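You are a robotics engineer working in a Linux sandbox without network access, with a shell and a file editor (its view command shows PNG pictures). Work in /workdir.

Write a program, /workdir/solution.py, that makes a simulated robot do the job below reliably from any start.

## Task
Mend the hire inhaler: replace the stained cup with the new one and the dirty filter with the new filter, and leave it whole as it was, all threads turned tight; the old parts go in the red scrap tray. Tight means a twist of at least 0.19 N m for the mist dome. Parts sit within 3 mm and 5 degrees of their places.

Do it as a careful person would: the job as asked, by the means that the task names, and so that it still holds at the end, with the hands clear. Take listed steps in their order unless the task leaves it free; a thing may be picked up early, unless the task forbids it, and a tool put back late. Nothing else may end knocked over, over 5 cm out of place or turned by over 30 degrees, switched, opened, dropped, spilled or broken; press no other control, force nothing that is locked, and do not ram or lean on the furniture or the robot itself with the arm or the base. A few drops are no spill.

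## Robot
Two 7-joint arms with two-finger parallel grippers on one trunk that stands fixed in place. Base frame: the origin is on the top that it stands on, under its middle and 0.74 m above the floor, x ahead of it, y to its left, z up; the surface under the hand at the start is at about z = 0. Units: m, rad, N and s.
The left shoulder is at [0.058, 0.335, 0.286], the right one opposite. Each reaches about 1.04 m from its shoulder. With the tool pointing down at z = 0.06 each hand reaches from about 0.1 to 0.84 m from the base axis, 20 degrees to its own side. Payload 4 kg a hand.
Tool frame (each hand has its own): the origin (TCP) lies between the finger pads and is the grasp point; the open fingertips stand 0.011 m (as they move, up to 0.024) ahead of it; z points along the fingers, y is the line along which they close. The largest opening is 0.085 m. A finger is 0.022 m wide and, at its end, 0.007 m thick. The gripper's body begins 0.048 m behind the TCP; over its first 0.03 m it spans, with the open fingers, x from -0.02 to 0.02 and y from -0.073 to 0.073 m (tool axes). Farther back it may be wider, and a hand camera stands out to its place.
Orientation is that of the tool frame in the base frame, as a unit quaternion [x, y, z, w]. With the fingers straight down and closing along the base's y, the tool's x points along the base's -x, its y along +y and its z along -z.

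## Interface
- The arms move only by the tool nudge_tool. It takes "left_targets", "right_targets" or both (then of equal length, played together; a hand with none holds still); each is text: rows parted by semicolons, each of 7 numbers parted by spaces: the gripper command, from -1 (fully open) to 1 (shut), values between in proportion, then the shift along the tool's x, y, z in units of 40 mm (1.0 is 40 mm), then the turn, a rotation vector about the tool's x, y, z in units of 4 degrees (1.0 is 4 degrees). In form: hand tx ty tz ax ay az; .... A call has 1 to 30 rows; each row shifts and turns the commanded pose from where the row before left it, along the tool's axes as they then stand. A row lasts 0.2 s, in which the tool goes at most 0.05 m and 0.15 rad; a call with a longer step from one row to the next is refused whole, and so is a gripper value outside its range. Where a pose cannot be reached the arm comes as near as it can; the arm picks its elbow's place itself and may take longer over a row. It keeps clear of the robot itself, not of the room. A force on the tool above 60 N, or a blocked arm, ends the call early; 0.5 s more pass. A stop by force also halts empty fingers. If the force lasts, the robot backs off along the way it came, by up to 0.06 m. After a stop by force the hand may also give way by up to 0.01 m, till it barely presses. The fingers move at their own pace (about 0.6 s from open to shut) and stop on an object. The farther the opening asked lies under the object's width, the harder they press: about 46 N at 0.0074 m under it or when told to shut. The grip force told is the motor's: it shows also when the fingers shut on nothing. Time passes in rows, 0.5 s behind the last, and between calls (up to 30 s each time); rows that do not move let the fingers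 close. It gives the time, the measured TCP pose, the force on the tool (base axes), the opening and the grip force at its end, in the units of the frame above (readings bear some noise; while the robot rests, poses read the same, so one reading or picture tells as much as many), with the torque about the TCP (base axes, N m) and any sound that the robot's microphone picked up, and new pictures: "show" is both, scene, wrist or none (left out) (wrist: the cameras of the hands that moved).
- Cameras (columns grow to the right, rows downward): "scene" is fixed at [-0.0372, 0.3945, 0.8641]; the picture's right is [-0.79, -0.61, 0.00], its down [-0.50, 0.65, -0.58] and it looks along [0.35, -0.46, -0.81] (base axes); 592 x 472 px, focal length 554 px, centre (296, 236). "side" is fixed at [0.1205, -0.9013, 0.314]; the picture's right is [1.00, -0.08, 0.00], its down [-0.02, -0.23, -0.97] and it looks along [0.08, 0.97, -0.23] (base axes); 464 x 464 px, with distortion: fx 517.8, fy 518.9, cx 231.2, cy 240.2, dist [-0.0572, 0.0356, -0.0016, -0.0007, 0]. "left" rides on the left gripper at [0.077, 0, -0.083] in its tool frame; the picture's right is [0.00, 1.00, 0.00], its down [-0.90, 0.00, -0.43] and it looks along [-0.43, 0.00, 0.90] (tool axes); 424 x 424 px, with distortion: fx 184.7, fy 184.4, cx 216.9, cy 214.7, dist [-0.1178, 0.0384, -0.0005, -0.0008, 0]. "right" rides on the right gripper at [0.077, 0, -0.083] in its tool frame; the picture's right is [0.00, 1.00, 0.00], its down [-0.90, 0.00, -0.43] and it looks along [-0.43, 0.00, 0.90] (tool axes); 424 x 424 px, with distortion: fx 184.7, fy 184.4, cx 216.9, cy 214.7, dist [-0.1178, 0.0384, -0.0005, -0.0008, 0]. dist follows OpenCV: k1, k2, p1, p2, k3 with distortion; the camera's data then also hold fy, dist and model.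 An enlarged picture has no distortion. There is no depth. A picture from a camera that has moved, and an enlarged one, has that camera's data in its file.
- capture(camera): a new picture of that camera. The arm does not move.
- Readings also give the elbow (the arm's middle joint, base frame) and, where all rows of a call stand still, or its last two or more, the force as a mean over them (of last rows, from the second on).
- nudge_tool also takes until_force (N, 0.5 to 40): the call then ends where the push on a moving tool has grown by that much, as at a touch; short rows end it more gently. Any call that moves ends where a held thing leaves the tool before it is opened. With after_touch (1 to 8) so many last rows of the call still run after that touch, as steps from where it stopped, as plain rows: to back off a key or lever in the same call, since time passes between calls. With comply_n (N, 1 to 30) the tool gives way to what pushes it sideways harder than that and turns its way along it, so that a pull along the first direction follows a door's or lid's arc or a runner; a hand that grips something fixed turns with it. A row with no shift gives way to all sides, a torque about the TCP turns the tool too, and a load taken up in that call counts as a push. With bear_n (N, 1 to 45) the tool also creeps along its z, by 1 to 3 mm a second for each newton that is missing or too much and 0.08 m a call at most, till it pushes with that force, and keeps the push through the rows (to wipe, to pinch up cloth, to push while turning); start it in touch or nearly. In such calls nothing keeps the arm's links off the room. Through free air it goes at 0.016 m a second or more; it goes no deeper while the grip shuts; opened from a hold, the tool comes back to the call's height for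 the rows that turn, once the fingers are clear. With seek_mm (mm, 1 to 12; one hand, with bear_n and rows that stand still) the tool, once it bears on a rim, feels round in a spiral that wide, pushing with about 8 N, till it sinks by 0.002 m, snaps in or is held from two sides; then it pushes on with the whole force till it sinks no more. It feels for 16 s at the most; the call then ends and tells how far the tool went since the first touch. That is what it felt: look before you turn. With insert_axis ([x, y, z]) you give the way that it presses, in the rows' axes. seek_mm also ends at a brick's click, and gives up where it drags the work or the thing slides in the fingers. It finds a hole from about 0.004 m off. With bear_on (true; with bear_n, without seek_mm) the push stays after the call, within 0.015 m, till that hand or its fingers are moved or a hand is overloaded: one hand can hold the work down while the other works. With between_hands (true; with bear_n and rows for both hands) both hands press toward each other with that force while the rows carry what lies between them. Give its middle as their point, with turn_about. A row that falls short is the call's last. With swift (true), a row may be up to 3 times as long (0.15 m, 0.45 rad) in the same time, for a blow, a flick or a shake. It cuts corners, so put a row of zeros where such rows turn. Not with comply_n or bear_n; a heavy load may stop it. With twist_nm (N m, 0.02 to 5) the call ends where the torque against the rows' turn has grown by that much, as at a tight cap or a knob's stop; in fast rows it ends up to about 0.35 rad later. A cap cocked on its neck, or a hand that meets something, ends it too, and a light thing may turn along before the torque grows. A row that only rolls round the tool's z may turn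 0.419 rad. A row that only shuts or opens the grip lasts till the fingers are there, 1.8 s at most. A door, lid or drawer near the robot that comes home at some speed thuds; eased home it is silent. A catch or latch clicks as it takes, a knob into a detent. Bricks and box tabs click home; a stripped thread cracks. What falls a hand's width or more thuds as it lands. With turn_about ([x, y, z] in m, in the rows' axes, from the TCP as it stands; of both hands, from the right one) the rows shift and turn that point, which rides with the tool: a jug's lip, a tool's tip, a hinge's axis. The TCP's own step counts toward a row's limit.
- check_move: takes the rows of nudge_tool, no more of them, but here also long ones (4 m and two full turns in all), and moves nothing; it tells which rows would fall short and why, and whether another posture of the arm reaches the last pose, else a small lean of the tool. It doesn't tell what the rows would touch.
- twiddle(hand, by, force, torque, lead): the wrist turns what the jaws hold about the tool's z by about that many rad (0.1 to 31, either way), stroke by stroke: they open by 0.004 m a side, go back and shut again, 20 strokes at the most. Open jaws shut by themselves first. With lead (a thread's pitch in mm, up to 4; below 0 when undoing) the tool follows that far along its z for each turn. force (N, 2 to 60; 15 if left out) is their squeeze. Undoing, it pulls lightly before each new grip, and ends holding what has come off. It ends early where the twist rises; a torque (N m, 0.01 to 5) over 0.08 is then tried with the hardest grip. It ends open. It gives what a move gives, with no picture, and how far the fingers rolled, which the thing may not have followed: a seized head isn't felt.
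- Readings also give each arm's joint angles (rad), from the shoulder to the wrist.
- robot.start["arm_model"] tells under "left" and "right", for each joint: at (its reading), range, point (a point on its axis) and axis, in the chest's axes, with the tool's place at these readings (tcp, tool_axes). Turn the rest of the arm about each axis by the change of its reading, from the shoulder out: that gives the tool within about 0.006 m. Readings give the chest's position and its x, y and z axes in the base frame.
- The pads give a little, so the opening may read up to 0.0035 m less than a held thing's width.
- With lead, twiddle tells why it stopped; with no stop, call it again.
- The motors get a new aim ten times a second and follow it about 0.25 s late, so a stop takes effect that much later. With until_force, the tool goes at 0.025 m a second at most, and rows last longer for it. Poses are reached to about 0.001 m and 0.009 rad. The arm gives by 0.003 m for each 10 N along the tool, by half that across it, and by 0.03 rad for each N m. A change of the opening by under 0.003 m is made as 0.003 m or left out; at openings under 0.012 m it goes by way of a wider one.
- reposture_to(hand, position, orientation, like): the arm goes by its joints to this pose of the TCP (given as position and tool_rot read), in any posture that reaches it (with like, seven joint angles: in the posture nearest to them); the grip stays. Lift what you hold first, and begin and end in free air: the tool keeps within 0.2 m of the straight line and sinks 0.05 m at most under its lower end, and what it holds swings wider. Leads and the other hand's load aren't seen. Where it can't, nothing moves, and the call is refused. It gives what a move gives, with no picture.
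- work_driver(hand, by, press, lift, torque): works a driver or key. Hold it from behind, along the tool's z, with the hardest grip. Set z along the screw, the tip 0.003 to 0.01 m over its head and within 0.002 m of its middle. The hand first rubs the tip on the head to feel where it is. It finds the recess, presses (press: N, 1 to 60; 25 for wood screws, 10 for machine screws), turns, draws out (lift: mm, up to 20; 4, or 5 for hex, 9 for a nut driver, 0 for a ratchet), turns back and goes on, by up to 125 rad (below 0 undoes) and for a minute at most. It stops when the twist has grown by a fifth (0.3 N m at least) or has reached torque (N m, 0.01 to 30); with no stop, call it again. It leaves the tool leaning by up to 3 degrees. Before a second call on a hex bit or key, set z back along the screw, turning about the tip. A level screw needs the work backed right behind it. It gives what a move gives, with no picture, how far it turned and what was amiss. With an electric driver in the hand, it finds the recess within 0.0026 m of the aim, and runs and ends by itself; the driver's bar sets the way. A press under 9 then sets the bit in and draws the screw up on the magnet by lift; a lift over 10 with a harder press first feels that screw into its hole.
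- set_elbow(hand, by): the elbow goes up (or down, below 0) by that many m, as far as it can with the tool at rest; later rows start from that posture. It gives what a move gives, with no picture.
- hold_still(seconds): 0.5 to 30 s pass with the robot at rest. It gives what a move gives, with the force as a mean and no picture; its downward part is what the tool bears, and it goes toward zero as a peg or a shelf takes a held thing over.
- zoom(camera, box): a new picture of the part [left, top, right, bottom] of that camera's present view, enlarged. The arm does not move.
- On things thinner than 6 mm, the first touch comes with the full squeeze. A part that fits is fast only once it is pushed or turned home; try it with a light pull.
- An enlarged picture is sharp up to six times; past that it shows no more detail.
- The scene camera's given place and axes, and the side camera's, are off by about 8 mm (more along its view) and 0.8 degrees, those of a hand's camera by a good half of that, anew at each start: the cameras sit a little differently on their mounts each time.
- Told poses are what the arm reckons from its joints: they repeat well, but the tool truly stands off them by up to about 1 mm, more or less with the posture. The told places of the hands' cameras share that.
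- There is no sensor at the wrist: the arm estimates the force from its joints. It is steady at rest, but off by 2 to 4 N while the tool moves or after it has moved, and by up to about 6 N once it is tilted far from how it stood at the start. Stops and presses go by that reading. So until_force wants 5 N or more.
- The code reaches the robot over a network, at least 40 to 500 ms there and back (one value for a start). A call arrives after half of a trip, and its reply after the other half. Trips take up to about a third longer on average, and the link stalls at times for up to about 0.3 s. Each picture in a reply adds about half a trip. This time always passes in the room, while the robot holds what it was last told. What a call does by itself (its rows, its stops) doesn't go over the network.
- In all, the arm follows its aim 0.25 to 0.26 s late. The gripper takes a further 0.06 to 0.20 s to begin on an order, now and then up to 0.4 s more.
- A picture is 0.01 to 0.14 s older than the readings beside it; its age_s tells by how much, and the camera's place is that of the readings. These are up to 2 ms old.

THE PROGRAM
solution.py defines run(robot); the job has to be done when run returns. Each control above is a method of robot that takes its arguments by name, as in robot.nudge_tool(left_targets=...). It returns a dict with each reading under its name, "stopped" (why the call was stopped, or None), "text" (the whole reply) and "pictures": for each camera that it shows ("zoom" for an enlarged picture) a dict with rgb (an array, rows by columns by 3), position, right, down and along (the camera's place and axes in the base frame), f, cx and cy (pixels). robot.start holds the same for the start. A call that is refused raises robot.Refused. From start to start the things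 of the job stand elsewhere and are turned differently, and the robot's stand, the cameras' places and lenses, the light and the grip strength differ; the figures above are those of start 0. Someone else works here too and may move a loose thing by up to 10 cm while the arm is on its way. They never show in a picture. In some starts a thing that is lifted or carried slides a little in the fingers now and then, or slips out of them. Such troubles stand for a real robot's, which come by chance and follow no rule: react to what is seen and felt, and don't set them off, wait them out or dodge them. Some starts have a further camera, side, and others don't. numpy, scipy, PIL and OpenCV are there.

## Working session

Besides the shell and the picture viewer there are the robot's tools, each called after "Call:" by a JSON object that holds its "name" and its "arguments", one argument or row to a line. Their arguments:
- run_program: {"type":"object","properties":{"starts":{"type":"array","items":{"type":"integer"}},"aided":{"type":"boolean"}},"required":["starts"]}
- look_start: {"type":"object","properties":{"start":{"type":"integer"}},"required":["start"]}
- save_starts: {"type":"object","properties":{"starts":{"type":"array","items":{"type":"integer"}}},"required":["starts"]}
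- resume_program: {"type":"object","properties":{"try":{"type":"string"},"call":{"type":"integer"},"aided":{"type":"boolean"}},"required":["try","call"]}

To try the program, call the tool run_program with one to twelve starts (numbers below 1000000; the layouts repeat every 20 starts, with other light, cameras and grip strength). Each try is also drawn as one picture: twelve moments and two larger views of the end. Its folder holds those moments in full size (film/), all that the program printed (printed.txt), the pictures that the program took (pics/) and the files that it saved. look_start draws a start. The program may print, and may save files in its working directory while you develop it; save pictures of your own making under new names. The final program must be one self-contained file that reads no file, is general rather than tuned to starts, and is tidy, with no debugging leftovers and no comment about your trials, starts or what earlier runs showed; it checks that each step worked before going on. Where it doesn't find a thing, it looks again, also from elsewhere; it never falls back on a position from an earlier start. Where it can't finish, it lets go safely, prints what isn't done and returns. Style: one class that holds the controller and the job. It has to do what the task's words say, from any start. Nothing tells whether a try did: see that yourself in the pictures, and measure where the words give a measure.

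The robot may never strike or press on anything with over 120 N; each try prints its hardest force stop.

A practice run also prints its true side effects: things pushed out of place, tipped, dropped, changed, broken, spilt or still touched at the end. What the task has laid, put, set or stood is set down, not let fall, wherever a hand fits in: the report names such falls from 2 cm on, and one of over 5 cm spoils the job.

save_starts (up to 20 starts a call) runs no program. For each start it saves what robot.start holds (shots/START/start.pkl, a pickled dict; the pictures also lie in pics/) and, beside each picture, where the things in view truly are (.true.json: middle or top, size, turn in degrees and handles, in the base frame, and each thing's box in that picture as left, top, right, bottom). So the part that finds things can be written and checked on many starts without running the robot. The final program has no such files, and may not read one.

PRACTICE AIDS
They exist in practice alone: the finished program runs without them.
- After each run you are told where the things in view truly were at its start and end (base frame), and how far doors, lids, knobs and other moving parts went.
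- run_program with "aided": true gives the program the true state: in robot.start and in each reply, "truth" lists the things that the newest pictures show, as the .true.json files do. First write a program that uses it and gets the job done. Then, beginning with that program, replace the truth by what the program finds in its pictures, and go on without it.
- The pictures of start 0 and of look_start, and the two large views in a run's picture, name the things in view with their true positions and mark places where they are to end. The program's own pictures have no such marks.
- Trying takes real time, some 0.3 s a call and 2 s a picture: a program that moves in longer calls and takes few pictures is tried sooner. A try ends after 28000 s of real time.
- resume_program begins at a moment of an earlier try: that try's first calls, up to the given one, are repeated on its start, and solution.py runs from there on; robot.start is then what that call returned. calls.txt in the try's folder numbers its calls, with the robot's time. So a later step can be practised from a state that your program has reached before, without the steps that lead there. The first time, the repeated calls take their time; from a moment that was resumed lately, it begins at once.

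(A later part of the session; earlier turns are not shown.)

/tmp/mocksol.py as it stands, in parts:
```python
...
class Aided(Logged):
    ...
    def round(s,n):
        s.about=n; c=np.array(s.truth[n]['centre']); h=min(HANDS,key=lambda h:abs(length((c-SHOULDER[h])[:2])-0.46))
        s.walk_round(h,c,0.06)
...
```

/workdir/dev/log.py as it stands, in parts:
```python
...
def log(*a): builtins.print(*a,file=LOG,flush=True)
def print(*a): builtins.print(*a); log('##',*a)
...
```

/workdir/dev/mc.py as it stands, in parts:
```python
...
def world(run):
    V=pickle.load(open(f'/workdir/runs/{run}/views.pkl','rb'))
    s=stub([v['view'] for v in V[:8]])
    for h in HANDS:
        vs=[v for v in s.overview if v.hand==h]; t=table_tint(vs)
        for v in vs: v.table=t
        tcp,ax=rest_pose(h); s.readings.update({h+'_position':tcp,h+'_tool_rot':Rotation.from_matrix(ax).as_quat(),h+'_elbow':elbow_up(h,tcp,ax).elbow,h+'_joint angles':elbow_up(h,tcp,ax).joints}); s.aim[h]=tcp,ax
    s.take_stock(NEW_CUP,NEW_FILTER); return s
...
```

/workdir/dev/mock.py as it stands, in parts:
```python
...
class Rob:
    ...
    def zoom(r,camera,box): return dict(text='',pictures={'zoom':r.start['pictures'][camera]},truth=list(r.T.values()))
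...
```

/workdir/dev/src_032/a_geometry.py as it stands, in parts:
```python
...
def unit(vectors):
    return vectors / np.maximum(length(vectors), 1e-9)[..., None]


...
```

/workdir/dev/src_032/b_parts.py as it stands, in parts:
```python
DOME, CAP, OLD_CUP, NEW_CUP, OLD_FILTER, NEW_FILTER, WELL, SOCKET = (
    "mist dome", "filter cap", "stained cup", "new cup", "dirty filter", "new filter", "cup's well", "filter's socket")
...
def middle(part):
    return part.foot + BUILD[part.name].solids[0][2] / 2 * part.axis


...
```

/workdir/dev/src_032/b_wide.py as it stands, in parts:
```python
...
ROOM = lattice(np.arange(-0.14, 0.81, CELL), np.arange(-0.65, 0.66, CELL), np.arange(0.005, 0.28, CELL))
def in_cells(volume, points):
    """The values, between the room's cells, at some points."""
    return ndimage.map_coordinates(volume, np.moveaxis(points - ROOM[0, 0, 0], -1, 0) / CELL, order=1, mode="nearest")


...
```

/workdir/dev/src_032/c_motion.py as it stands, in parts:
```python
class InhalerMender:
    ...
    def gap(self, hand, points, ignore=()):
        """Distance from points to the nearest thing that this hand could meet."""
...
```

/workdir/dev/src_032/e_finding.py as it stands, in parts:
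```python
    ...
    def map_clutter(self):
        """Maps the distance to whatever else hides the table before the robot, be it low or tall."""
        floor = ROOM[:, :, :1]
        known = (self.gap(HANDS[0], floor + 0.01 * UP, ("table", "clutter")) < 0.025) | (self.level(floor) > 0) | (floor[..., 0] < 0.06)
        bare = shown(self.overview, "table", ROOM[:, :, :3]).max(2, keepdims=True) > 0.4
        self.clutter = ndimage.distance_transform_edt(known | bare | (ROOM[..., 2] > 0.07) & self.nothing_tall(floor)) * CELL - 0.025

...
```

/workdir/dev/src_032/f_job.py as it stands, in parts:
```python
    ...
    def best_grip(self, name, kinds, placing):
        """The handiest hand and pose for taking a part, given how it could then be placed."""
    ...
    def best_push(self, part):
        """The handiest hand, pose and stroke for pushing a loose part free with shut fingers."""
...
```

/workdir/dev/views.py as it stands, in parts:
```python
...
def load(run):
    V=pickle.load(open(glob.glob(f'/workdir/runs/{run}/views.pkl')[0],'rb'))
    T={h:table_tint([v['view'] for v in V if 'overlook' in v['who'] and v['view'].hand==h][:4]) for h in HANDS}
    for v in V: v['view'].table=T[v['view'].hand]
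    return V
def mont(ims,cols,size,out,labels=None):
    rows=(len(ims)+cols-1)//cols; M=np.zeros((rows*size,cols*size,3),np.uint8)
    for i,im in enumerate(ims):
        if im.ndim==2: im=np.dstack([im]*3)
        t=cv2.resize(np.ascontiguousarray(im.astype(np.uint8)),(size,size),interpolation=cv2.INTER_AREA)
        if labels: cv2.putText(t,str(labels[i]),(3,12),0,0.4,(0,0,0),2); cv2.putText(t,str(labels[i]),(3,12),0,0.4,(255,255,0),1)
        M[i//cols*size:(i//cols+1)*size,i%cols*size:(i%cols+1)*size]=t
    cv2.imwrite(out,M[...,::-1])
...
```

View /workdir/runs/032_start136/film.png

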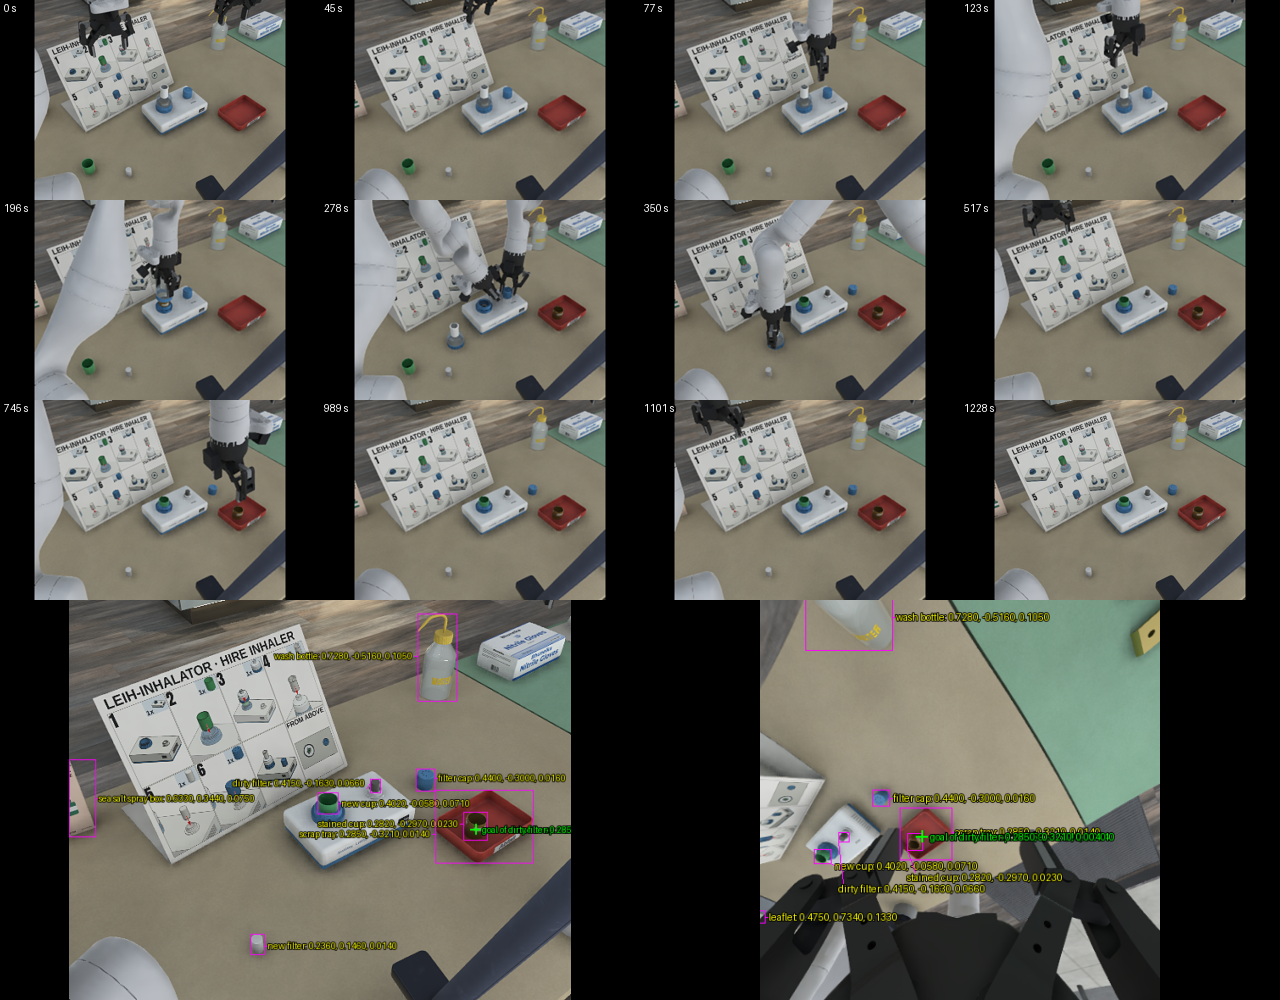

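```bash
cd /workdir/dev && cat > t4.py <<'EOF'
from mc import *
run='033_start136'; s=world(run); V=load(run)
name=DOME; s.seated-={name}; s.parts.pop(NEW_CUP)
ax=unit(np.array([-0.003,-0.035,-0.01])); part=s.parts[name]=Record(name=name,foot=np.array([0.167,0.377,0.031])-0.028*ax,axis=ax)
s.map_clutter()
print('clutter at',in_cells(s.clutter,middle(part)[None]))
for clutter in (s.clutter,None):
    s.clutter=clutter
    print(s.best_grip(name,other_grips,lambda h,l:Record(cost=0)))
    print(s.best_push(part))
    if clutter is not None:
        im=np.clip(clutter[::-1,::-1,2]*2000,0,255); cv2.imwrite('/tmp/m.png',cv2.resize(im,None,fx=5,fy=5,interpolation=0))
EOF
OMP_NUM_THREADS=1 python3 t4.py; cd ..; awk '{print $1,$2,$4}' runs/032_start136/calls.txt | sed -n 225,330p | tr '\n' ';'; echo; ls runs/032_start138/pics | grep -c png;  awk '{print $1,$2,substr($4,1,4)}' runs/032_start138/calls.txt | sed -n 360,440p | tr '\n' ';'; ls runs/032_start138/pics | grep png | sed -n 60,100p | tr '\n' ' '
```

```text
clutter at [0.06]
namespace(cost=inf)
namespace(cost=inf)
namespace(cost=np.float64(2.022929825187464), hand='left', axes=array([[ 0.06,  1.  , -0.06],
       [ 0.7 , -0.09, -0.7 ],
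       [-0.71,  0.  , -0.71]]), offset=array([-0.  , -0.01,  0.  ]), width=0.056)
namespace(cost=np.float64(2.760277535926702), hand='right', tcp=array([0.15, 0.26, 0.03]), axes=array([[ 0.97,  0.  , -0.26],
       [ 0.  , -1.  , -0.  ],
       [-0.26,  0.  , -0.97]]), stroke=array([0.01, 0.08, 0.  ]))
225 344.1 nudge_tool;226 344.2 zoom;227 345.4 nudge_tool;228 349.8 nudge_tool;229 351.5 nudge_tool;230 352.7 nudge_tool;231 352.9 check_move;232 354.8 nudge_tool;233 354.9 check_move;234 359.6 nudge_tool;235 361.0 nudge_tool;236 361.1 capture;237 361.3 check_move;238 364.7 nudge_tool;239 364.8 capture;240 365.0 check_move;241 367.8 nudge_tool;242 367.9 capture;243 368.0 check_move;244 371.0 nudge_tool;245 371.1 capture;246 371.4 check_move;247 378.0 nudge_tool;248 378.1 check_move;249 380.1 nudge_tool;250 381.6 nudge_tool;251 381.8 capture;252 381.9 check_move;253 385.3 nudge_tool;254 385.4 capture;255 385.6 check_move;256 388.4 nudge_tool;257 388.5 capture;258 388.6 check_move;259 391.4 nudge_tool;260 391.5 capture;261 402.5 check_move;262 409.1 nudge_tool;263 409.3 check_move;264 415.9 nudge_tool;265 418.1 nudge_tool;266 418.2 zoom;267 419.0 check_move;268 425.5 nudge_tool;269 425.6 zoom;270 427.1 check_move;271 432.3 nudge_tool;272 432.4 zoom;273 460.3 nudge_tool;274 460.4 check_move;275 467.0 nudge_tool;276 470.0 nudge_tool;277 473.0 nudge_tool;278 478.0 nudge_tool;279 479.6 nudge_tool;280 481.2 nudge_tool;281 482.6 nudge_tool;282 482.8 check_move;283 489.4 nudge_tool;284 490.8 nudge_tool;285 490.9 capture;286 491.0 check_move;287 494.4 nudge_tool;288 494.5 capture;289 494.7 check_move;290 497.5 nudge_tool;291 497.6 capture;292 497.7 check_move;293 500.5 nudge_tool;294 500.6 capture;295 500.9 check_move;296 507.5 nudge_tool;297 508.2 nudge_tool;298 510.0 reposture_to;299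 511.2 nudge_tool;300 511.3 check_move;301 513.3 nudge_tool;302 513.4 capture;303 513.6 check_move;304 517.1 nudge_tool;305 517.2 capture;306 517.4 check_move;307 520.2 nudge_tool;308 520.2 capture;309 520.4 check_move;310 523.4 nudge_tool;311 523.5 capture;312 534.5 check_move;313 541.2 nudge_tool;314 541.4 check_move;315 548.0 nudge_tool;316 550.1 nudge_tool;317 550.2 zoom;318 550.9 check_move;319 556.3 nudge_tool;320 556.4 zoom;321 558.0 check_move;322 563.6 nudge_tool;323 563.7 zoom;324 590.5 check_move;325 597.0 nudge_tool;326 600.0 nudge_tool;327 601.5 nudge_tool;328 601.6 check_move;329 607.0 nudge_tool;330 610.0 nudge_tool;
267
360 775.5 chec;361 778.7 nudg;362 779.3 capt;363 780.2 chec;364 787.3 nudg;365 787.9 chec;366 790.3 nudg;367 791.7 nudg;368 792.4 capt;369 793.2 chec;370 797.6 nudg;371 798.1 capt;372 798.9 chec;373 802.2 nudg;374 802.8 capt;375 803.7 chec;376 807.3 nudg;377 807.8 capt;378 818.8 chec;379 825.8 nudg;380 826.9 chec;381 833.8 nudg;382 834.3 zoom;383 835.3 chec;384 839.9 nudg;385 840.6 zoom;386 841.5 chec;387 846.2 nudg;388 846.8 zoom;389 851.9 chec;390 859.0 nudg;391 860.5 nudg;392 861.7 nudg;393 864.0 repo;394 865.6 nudg;395 866.4 chec;396 873.7 nudg;397 875.2 nudg;398 875.8 zoom;399 876.7 chec;400 881.4 nudg;401 882.0 zoom;402 882.9 chec;403 887.7 nudg;404 888.2 zoom;405 893.4 chec;406 899.7 nudg;407 900.3 chec;408 904.1 nudg;409 904.8 zoom;410 906.2 chec;411 911.3 nudg;412 911.9 zoom;413 912.7 chec;414 917.4 nudg;415 917.9 zoom;416 923.0 chec;417 928.9 nudg;418 929.7 chec;419 936.8 nudg;420 938.3 nudg;421 938.9 zoom;422 939.8 chec;423 944.4 nudg;424 945.0 zoom;425 945.8 chec;426 950.4 nudg;427 951.1 zoom;428 956.5 chec;429 963.5 nudg;430 965.5 nudg;431 966.0 zoom;432 966.9 chec;433 971.7 nudg;434 972.4 zoom;435 973.2 chec;436 977.8 nudg;437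 978.3 zoom;438 983.7 chec;439 990.1 nudg;440 991.5 nudg;110_zoom.png 1114_zoom.png 1117_zoom.png 1120_zoom.png 1124_zoom.png 1128_zoom.png 1131_zoom.png 1141_zoom.png 1144_zoom.png 1147_zoom.png 114_zoom.png 1156_zoom.png 1159_zoom.png 1162_zoom.png 1166_zoom.png 1169_zoom.png 1172_zoom.png 1177_zoom.png 1180_zoom.png 1183_zoom.png 118_zoom.png 144_zoom.png 160_zoom.png 164_zoom.png 172_zoom.png 184_zoom.png 188_zoom.png 192_zoom.png 220_right.png 223_right.png 226_right.png 229_right.png 236_left.png 239_left.png 242_left.png 245_left.png 251_zoom.png 254_zoom.png 258_zoom.png 261_zoom.png 265_zoom.png [ WARN:0@20.628] global loadsave.cpp:1063 imwrite_ Unsupported depth image for selected encoder is fallbacked to CV_8U.
```

```bash
cd /workdir/dev && cat > t4.py <<'EOF'
from mc import *
ims=[]
for run in ('033_start136','033_start138','031_start110'):
    s=world(run)
    for lv in (2,15):
        im=np.dstack([np.clip(s.clutter[::-1,::-1,lv]*1500+60*(s.clutter[::-1,::-1,lv]>0),0,255)]*3)
        im[s.gap('left',ROOM[::-1,::-1,2],('clutter','table'))<0]=(0,0,255)
        ims.append(im.astype(np.uint8))
    if run.endswith('136'): mont([v.rgb for v in s.overview],4,300,'/tmp/m2.png')
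cv2.imwrite('/tmp/m.png',cv2.resize(np.vstack([np.hstack(ims[i:i+2]) for i in (0,2,4)]),None,fx=3,fy=3,interpolation=0))
EOF
OMP_NUM_THREADS=1 python3 t4.py; cd ..; python3 - <<'EOF'
import json,glob,numpy as np
for f in sorted(glob.glob('runs/032_start136/pics/*zoom.json'),key=lambda f:int(f.split('/')[-1].split('_')[0]))[33:50]:
    d=json.load(open(f)); p=np.array(d['position']); 
    import cv2; n=cv2.imread(f.replace('.json','.png')).shape[0]
    r=np.array(d['along'])+np.array(d['right'])*(n/2-d['cx'])/d['f']+np.array(d['down'])*(n/2-d['cy'])/d['f']
    print(f.split('/')[-1],(p+r*(0.04-p[2])/r[2]).round(3))
EOF
```

```text
250_zoom.json [ 0.41 -0.05  0.04]
253_zoom.json [0.345 0.095 0.04 ]
257_zoom.json [0.336 0.08  0.04 ]
301_zoom.json [0.184 0.337 0.04 ]
304_zoom.json [0.149 0.36  0.04 ]
307_zoom.json [0.146 0.332 0.04 ]
356_zoom.json [0.209 0.362 0.04 ]
359_zoom.json [0.179 0.387 0.04 ]
362_zoom.json [0.17  0.356 0.04 ]
406_zoom.json [0.185 0.341 0.04 ]
409_zoom.json [0.149 0.363 0.04 ]
412_zoom.json [0.147 0.337 0.04 ]
446_zoom.json [ 0.174 -0.502  0.04 ]
449_zoom.json [ 0.213 -0.517  0.04 ]
452_zoom.json [ 0.214 -0.473  0.04 ]
456_zoom.json [ 0.406 -0.067  0.04 ]
459_zoom.json [ 0.41  -0.052  0.04 ]
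```

View /tmp/m.png

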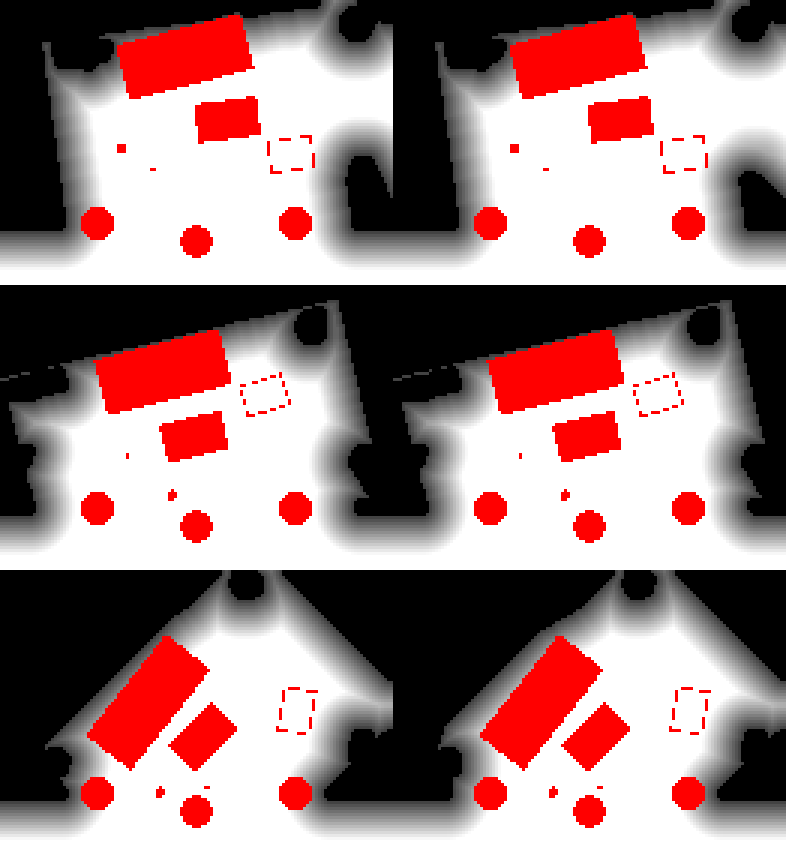

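View /tmp/m2.png

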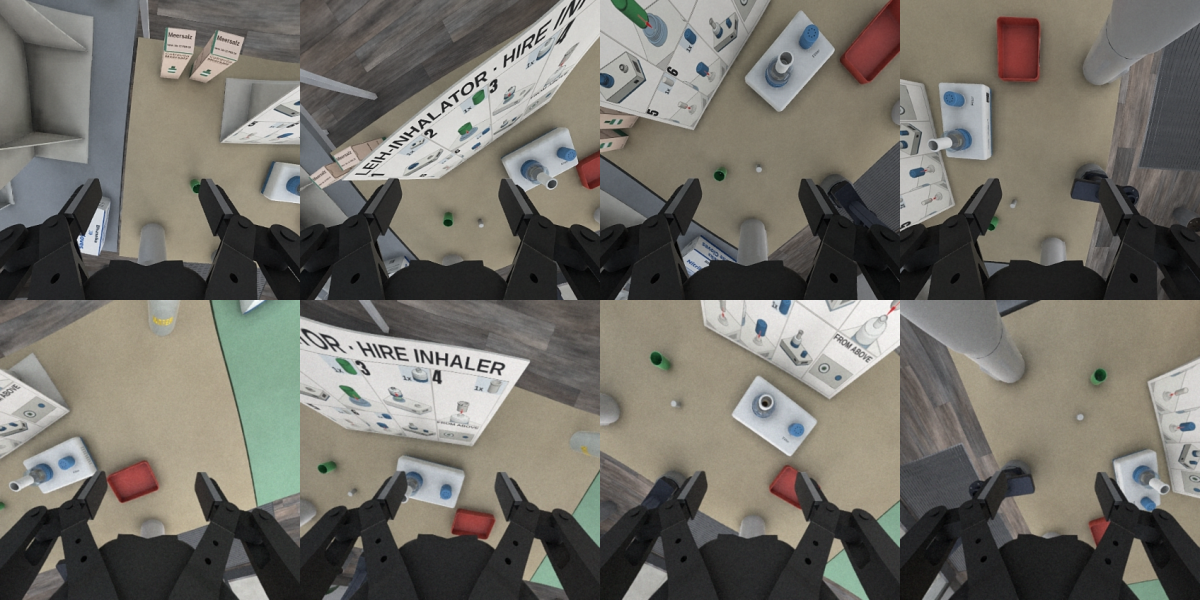

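```bash
cd /workdir && python3 - <<'EOF'
import glob,re,numpy as np,pickle
P=set()
for f in sorted(glob.glob('runs/0[23]*/log.txt')):
    seen=set()
    for l in open(f):
        m=re.match(r'## FOUND (\w+ \w+) .*true \((\[.*?\]), (\d+)',l)
        if m and m[1] not in seen:
            seen.add(m[1]); P.add((m[1],*np.round(eval(m[2]),2),int(m[3])))
print(len(P))
for n in sorted({p[0] for p in P}):
    Q=np.array([p[1:] for p in P if p[0]==n]); d=np.minimum(np.hypot(Q[:,0]-.06,Q[:,1]-.33),np.hypot(Q[:,0]-.06,Q[:,1]+.33))
    print(n,len(Q),'lying',np.sum((Q[:,3]>60)&(Q[:,3]<120)),'on inhaler',np.sum(Q[:,2]>0.05),'|y|>.3',Q[abs(Q[:,1])>0.3][:,:2].tolist(),'near foot',Q[d<0.2][:,:2].tolist())
EOF
```

```text
163
dirty filter 21 lying 12 on inhaler 7 |y|>.3 [[0.29, -0.36]] near foot []
filter cap 31 lying 9 on inhaler 10 |y|>.3 [] near foot []
mist dome 31 lying 24 on inhaler 4 |y|>.3 [[0.41, 0.46], [0.36, 0.35], [0.35, 0.39]] near foot [[0.11, -0.16], [0.15, -0.3]]
new cup 23 lying 10 on inhaler 4 |y|>.3 [[0.21, 0.33], [0.3, 0.44]] near foot [[0.21, 0.3], [0.21, 0.33], [0.2, 0.29], [0.16, 0.26], [0.03, 0.19]]
new filter 26 lying 15 on inhaler 6 |y|>.3 [] near foot [[0.12, 0.19], [0.25, 0.27], [0.17, 0.18]]
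stained cup 31 lying 9 on inhaler 17 |y|>.3 [[0.34, -0.32], [0.5, -0.42]] near foot [[0.09, -0.16], [0.07, -0.18]]
```

```bash
cd /workdir && ls && ls dev && wc -l src/*.py && cat src/e_finding.py
```

```text
dev
old
pics
runs
shots
solution.py
src
start0
base.py
build.sh
drop.py
ed.py
exp.py
exp2.py
exp_job.py
exp_lib.py
final.sh
lint.py
log.py
mc.py
mc2.py
mc3.py
mkresume.py
mock.py
mock.sh
mont.py
plan_test.py
pr.sh
real.py
rect.py
resume.py
short.sh
solution_027.py
solution_032.py
src_024
src_027
src_029
src_032
t.py
t1.py
t2.py
t3.py
t4.py
t_cal.py
t_ends.py
t_ends2.py
t_ends_collect.py
t_find.py
t_fit.py
t_loc.py
t_map.py
t_mouth.py
t_moved.py
t_opt.py
t_post.py
t_rad.py
t_share.py
t_sight.py
t_sock.py
t_sq.py
t_way.py
t_x.py
truth.py
views.py
  202 src/a_geometry.py
  158 src/b_parts.py
  107 src/b_vision.py
  114 src/b_wide.py
  270 src/c_motion.py
   82 src/d_looking.py
  203 src/e_finding.py
  501 src/f_job.py
    4 src/g_run.py
 1641 total

    # ---- Finding things ----

    def survey(self):
        for hand in HANDS:
            self.unfold(hand)
        self.look_over(NEW_CUP, NEW_FILTER)
        for hand in sorted(HANDS, key=self.resting):
            self.calibrate(hand)
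        for view in self.overview:
            remount(view, self.mount_errors[view.hand])
        self.take_stock(NEW_CUP, NEW_FILTER)

    def look_over(self, *names):
        self.overview = [view for hand in sorted(HANDS, key=self.resting) for view in self.overlook(hand)]
        self.rounds += 1
        self.take_stock(*names)

    def take_stock(self, *names):
        """Finds the large things and the named parts in the pictures from above."""
        inhaler, tray, leaflet = (locate(self.overview, pattern) for pattern in (INHALER_PATTERN, TRAY_PATTERN, LEAFLET_PATTERN))
        if inhaler.match < 0.3 or tray.match < 0.2:
            raise RuntimeError("the inhaler or the tray is not to be seen")
        if not self.inhaler or length(inhaler.at - self.inhaler.at) + 0.06 * abs(wrap(inhaler.yaw - self.inhaler.yaw)) > 0.009:
            self.place_inhaler(inhaler.at, inhaler.yaw)
        self.tray, self.leaflet = tray, leaflet if leaflet.match > 0.2 else None
        for name in names:
            for spot in self.sightings(name)[:1]:
                self.parts[name] = standing(name, spot)
        self.map_clutter()

    def map_clutter(self):
        """Maps the distance to whatever else hides the table before the robot, be it low or tall."""
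        floor = ROOM[:, :, :1]
        known = (self.gap(HANDS[0], floor + 0.01 * UP, ("table", "clutter")) < 0.025) | (self.level(floor) > 0) | (floor[..., 0] < 0.06)
        bare = shown(self.overview, "table", ROOM[:, :, :3]).max(2, keepdims=True) > 0.4
        self.clutter = ndimage.distance_transform_edt(known | bare | (ROOM[..., 2] > 0.07) & self.nothing_tall(floor)) * CELL - 0.025

    def nothing_tall(self, spots):
        """Whether the table shows through the air over each of some spots."""
        air = spots[..., None, :] * [1, 1, 0] + np.linspace(0.045, 0.135, 10)[:, None] * UP
        clear = shown(self.overview, "table", air.reshape(len(air), -1, 3)).reshape(air.shape[:-1]) > 0.4
        return (clear.sum(-1) > 1) | (self.level(spots) > 0)

    def level(self, points):
        """The height of what a thing would rest on at some points."""
        return sum(height * (box_gap(to_local(frame, points)[..., :2], half[:2]) < 0)
                   for frame, half, height in ((self.inhaler, BODY_HALF, BODY_TOP), (self.tray, TRAY_HALF, TRAY_FLOOR)))

    def beneath(self, points):
        return points * [1, 1, 0] + self.level(points)[..., None] * UP

    def seat_of(self, name):
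        return to_base(self.inhaler, BUILD[BUILD[name].seat].at + BUILD[name].sits * UP)

    def place_inhaler(self, at, yaw):
        self.inhaler = Record(at=at * [1, 1, 0], yaw=yaw)
        self.parts.update({name: standing(name, self.seat_of(name)) for name in self.seated})

    def align(self, seat, point):
        """Corrects the inhaler's pose by where one of its seats is seen."""
        span = point - self.seat_of(DOME)
        turned = Record(at=np.zeros(3), yaw=self.inhaler.yaw if seat == WELL else np.arctan2(span[1], span[0]))
        self.place_inhaler(point - to_base(turned, BUILD[seat].at), turned.yaw)

    def calibrate(self, hand):
        """Finds how the hand's camera sits on its mount, from views of the cap and the mouthpiece from all sides."""
        self.withdraw(OTHER[hand])
        marks = self.parts[CAP], self.parts[DOME]
        tops = np.array([top_of(mark) for mark in marks])
        above, aside = np.append(tops.mean(0)[:2], 0.19), 0.05 * heading(self.inhaler.yaw)
        bearing, looks = bearing_of(hand, above), []
        for shift, roll in ((0.07 * UP + aside, -1.2), (0, -2.3), (0, -0.8), (0, 0.8), (0.07 * UP - aside, 1.2), (0, 2.3)):
            self.travel(hand, above + shift, tool_axes(bearing + roll, 0.0))
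            view = self.picture(hand, tops, 0.035)
            looks += [(view, 0), (view, 1)]
        looks += [(self.peer(hand, tops[0], tool_axes(bearing + roll, 0.0), 0.04), 0) for roll in (2.1, 0.0, -2.1)]
        sightings = [(view, index, project(view, top_of(fit([view], marks[index], 0.016)))) for view, index in looks]
        error, (cap, dome), misses = mount_error(sightings, tops)
        if np.percentile(misses, 75) > 0.001 or abs(length(cap - dome) - length(BUILD[SOCKET].at - BUILD[WELL].at)) > 0.003:
            raise RuntimeError(f"the {hand} camera's views of the inhaler don't agree")
        self.mount_errors[hand] = error
        self.align(WELL, np.append(dome, 0))
        self.align(SOCKET, np.append(cap, 0))

    def sightings(self, name):
        """Places where something of a part's size hides the ground in every picture from above, the likeliest first."""
        build, step = BUILD[name], 0.004
        spots = self.beneath(lattice(np.arange(-0.14, 0.8, step), np.arange(-0.65, 0.65, step), [0.0])[:, :, 0])
        points, size = spots + 0.012 * UP, build.radius / step
        grounds = [(colour, spots[..., 2] == level) for colour, level in (("table", 0), ("red", TRAY_FLOOR), ("white", BODY_TOP))]
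        in_one, in_most = (sum(count(self.overview, colour, points) * where for colour, where in grounds) for count in (shown, votes))
        unknown = ndimage.grey_opening((1 - in_one) * (self.gap(HANDS[0], points, (name, "table", "clutter")) > 0.002), 3)
        fullness = ndimage.gaussian_filter(unknown, 0.7 * size) - 2 * ndimage.gaussian_filter(unknown, 2.5 * size)
        hue = ndimage.gaussian_filter(votes(self.overview, build.colour, points), 0.5 * size)
        merit = fullness * (0.3 + hue) * np.minimum(ndimage.gaussian_filter(in_most, 2.5 * size) / 0.45, 1)
        peaks = (fullness == ndimage.maximum_filter(fullness, 11)) & (merit > 0.05) & self.nothing_tall(spots)
        return list(spots[peaks][np.argsort(-merit[peaks])])

    def likely_poses(self, name, spot, reach):
        """A spread of the poses in which a part may have come to rest near a spot: on an end, on its side or askew."""
        chance, count = np.random.default_rng(self.rounds), 60000
        kinds = chance.choice(4, count, p=[0.1, 0.05, 0.45, 0.4])
        rises = np.choose(kinds, [1, -1, np.cos(DOME_TILT) * (name == DOME), chance.uniform(-1, 1, count)])[:, None]
        axes = rises * UP + np.sqrt(1 - rises ** 2) * heading(chance.uniform(-np.pi, np.pi, count))
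        points = self.beneath(spot + chance.uniform(-reach, reach, (count, 3)))
        points[:, 2] += (points[:, 2] > 0) * np.maximum(chance.uniform(-0.03, 0.04, count), 0)
        return resting_on(name, points, axes)

    def find(self, name):
        """A part as last seen. If it is lost, looks where its colour shows, in its seat, where it was and on the inhaler."""
        if name in self.parts:
            return self.parts[name]
        self.look_over(name)
        build, seat = BUILD[name], self.seat_of(name)
        sighted = [(spot, 0.025) for spot in self.sightings(name)[:3]]
        unsighted = [self.last_seen[name]] if name in self.last_seen else []
        unsighted += [to_base(self.inhaler, np.array([along, 0, 0])) for along in (0.055, -0.055)]
        self.parts.pop(name, None)
        finds, least = [], 0.7 if name in FILTERS else 0.88
        for spot, reach in sighted[:1] + [(seat, 0.02)] + sighted[1:] + [(spot, 0.06) for spot in unsighted]:
            views = self.walk_round(self.beneath(spot) + 0.5 * build.height * UP, reach + 0.6 * build.height + 0.01)
            part = views and fit(views, self.likely_poses(name, spot, reach), 0.0005, 0.01, decoy=seat)
            if part and part.match > least and colour_share(views, part) > 0.13:
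                finds.append(max(part, end_for_end(views, part, seat),
                                 key=lambda pose: pose.match + sum(right_way_round(view, pose) for view in views)))
                if part.match > least + 0.15:
                    break
        if not finds:
            raise RuntimeError(f"the {name} is not to be found")
        self.note(max(finds, key=lambda part: part.match))
        self.map_clutter()
        return self.parts[name]

    def note(self, part):
        """Keeps a part's pose, set straight where it nearly is so, and whether it is in its seat."""
        name, axis = part.name, np.sign(part.axis[2]) * UP if abs(part.axis[2]) > np.cos(0.1) else part.axis
        if name in FILTERS and axis[2] < 0:
            axis = -axis
        centre = (part.foot + top_of(part)) / 2
        part = Record(name=name, foot=centre - BUILD[name].height / 2 * axis, axis=axis)
        off, settled = part.foot - self.seat_of(name), resting_on(name, self.beneath(centre), axis)
        if axis[2] == 1 and length(off[:2]) < 0.008 and abs(off[2]) < BUILD[name].proud + 0.001:
            self.seated.add(name)
        elif length(settled.foot - part.foot) < 0.004:
            part = settled
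        self.parts[name] = part

    def lose(self, part):
        self.parts.pop(part.name, None)
        self.seated.discard(part.name)
        self.last_seen[part.name] = middle(part)

    def recognise(self, view, name, reach, least=0.55):
        """Finds a part in a view, near where it is thought to be and the same way up; else it counts as lost."""
        part = fit([view], self.parts[name], reach, 0.2, slides=(1, 1, 0), turns=UP)
        self.parts[name] = part
        if part.match < least or right_way_round(view, part) < -0.1:
            self.lose(part)
        return self.parts.get(name)

    def examine(self, hand, name, axes):
        part = self.parts[name]
        return self.recognise(self.peer(hand, [part.foot, top_of(part)], axes, BUILD[name].radius + 0.025), name, 0.012)

    def measure_load(self, hand):
        """Looks how far the held part has slid in the fingers. The pads squash a filter to an oval."""
        tcp, axes = self.tcp(hand), self.axes(hand)
        part = in_room(self.held[hand], tcp, axes)
        view = self.picture(hand, [part.foot, top_of(part)], BUILD[part.name].radius + 0.01)
        squash = axes @ np.diag([1, 0.75 if part.name in FILTERS else 1, 1]) @ axes.T
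        view.position, view.axes = tcp + np.linalg.solve(squash, view.position - tcp), squash @ view.axes
        found = fit([view], part, 0.008, slides=UP)
        if found.match < 0.3:
            raise RuntimeError(f"the {part.name} sits askew in the fingers")
        self.held[hand] = in_tool(found, tcp, axes, self.held[hand].width)

    def measure_seat(self, hand, name, axes):
        seat = standing(name, to_base(self.inhaler, BUILD[name].at))
        found = fit([self.peer(hand, top_of(seat), axes, 0.045)], seat, 0.012, slides=(1, 1, 0))
        if found.match < 0.5:
            self.miss(hand, "inhaler")
        self.align(name, found.foot)

    def measure_tray(self, hand, axes):
        tray = locate([self.peer(hand, self.tray.at + 0.13 * UP, axes, 0.07)], TRAY_PATTERN)
        if tray.match < 0.35:
            self.miss(hand, "tray")
        self.tray = tray

    def miss(self, hand, thing):
        """Frees the hand and looks for a large thing that has gone from its place."""
        if self.held[hand]:
            self.park(hand)
        self.look_over()
        raise RuntimeError(f"the {thing} was not where it had been")

    def is_bare(self, hand, placing):
        """Whether the table is bare round a spot, as far as the held part lets it be seen."""
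        view = self.peer(hand, placing.spot + 0.04 * UP, placing.axes, 0.06)
        points = placing.spot + np.linspace(0.005, 0.05, 10)[:, None, None] * rim(UP, 36)
        seen = part_gap(np.linspace(view.position, points, 40), in_room(self.held[hand], view.tcp, view.tool)).min(0) > 0.015
        return np.mean(seen & (sample(1 - likeness(view, "table"), project(view, points)) > 0.9)) < 0.02
```

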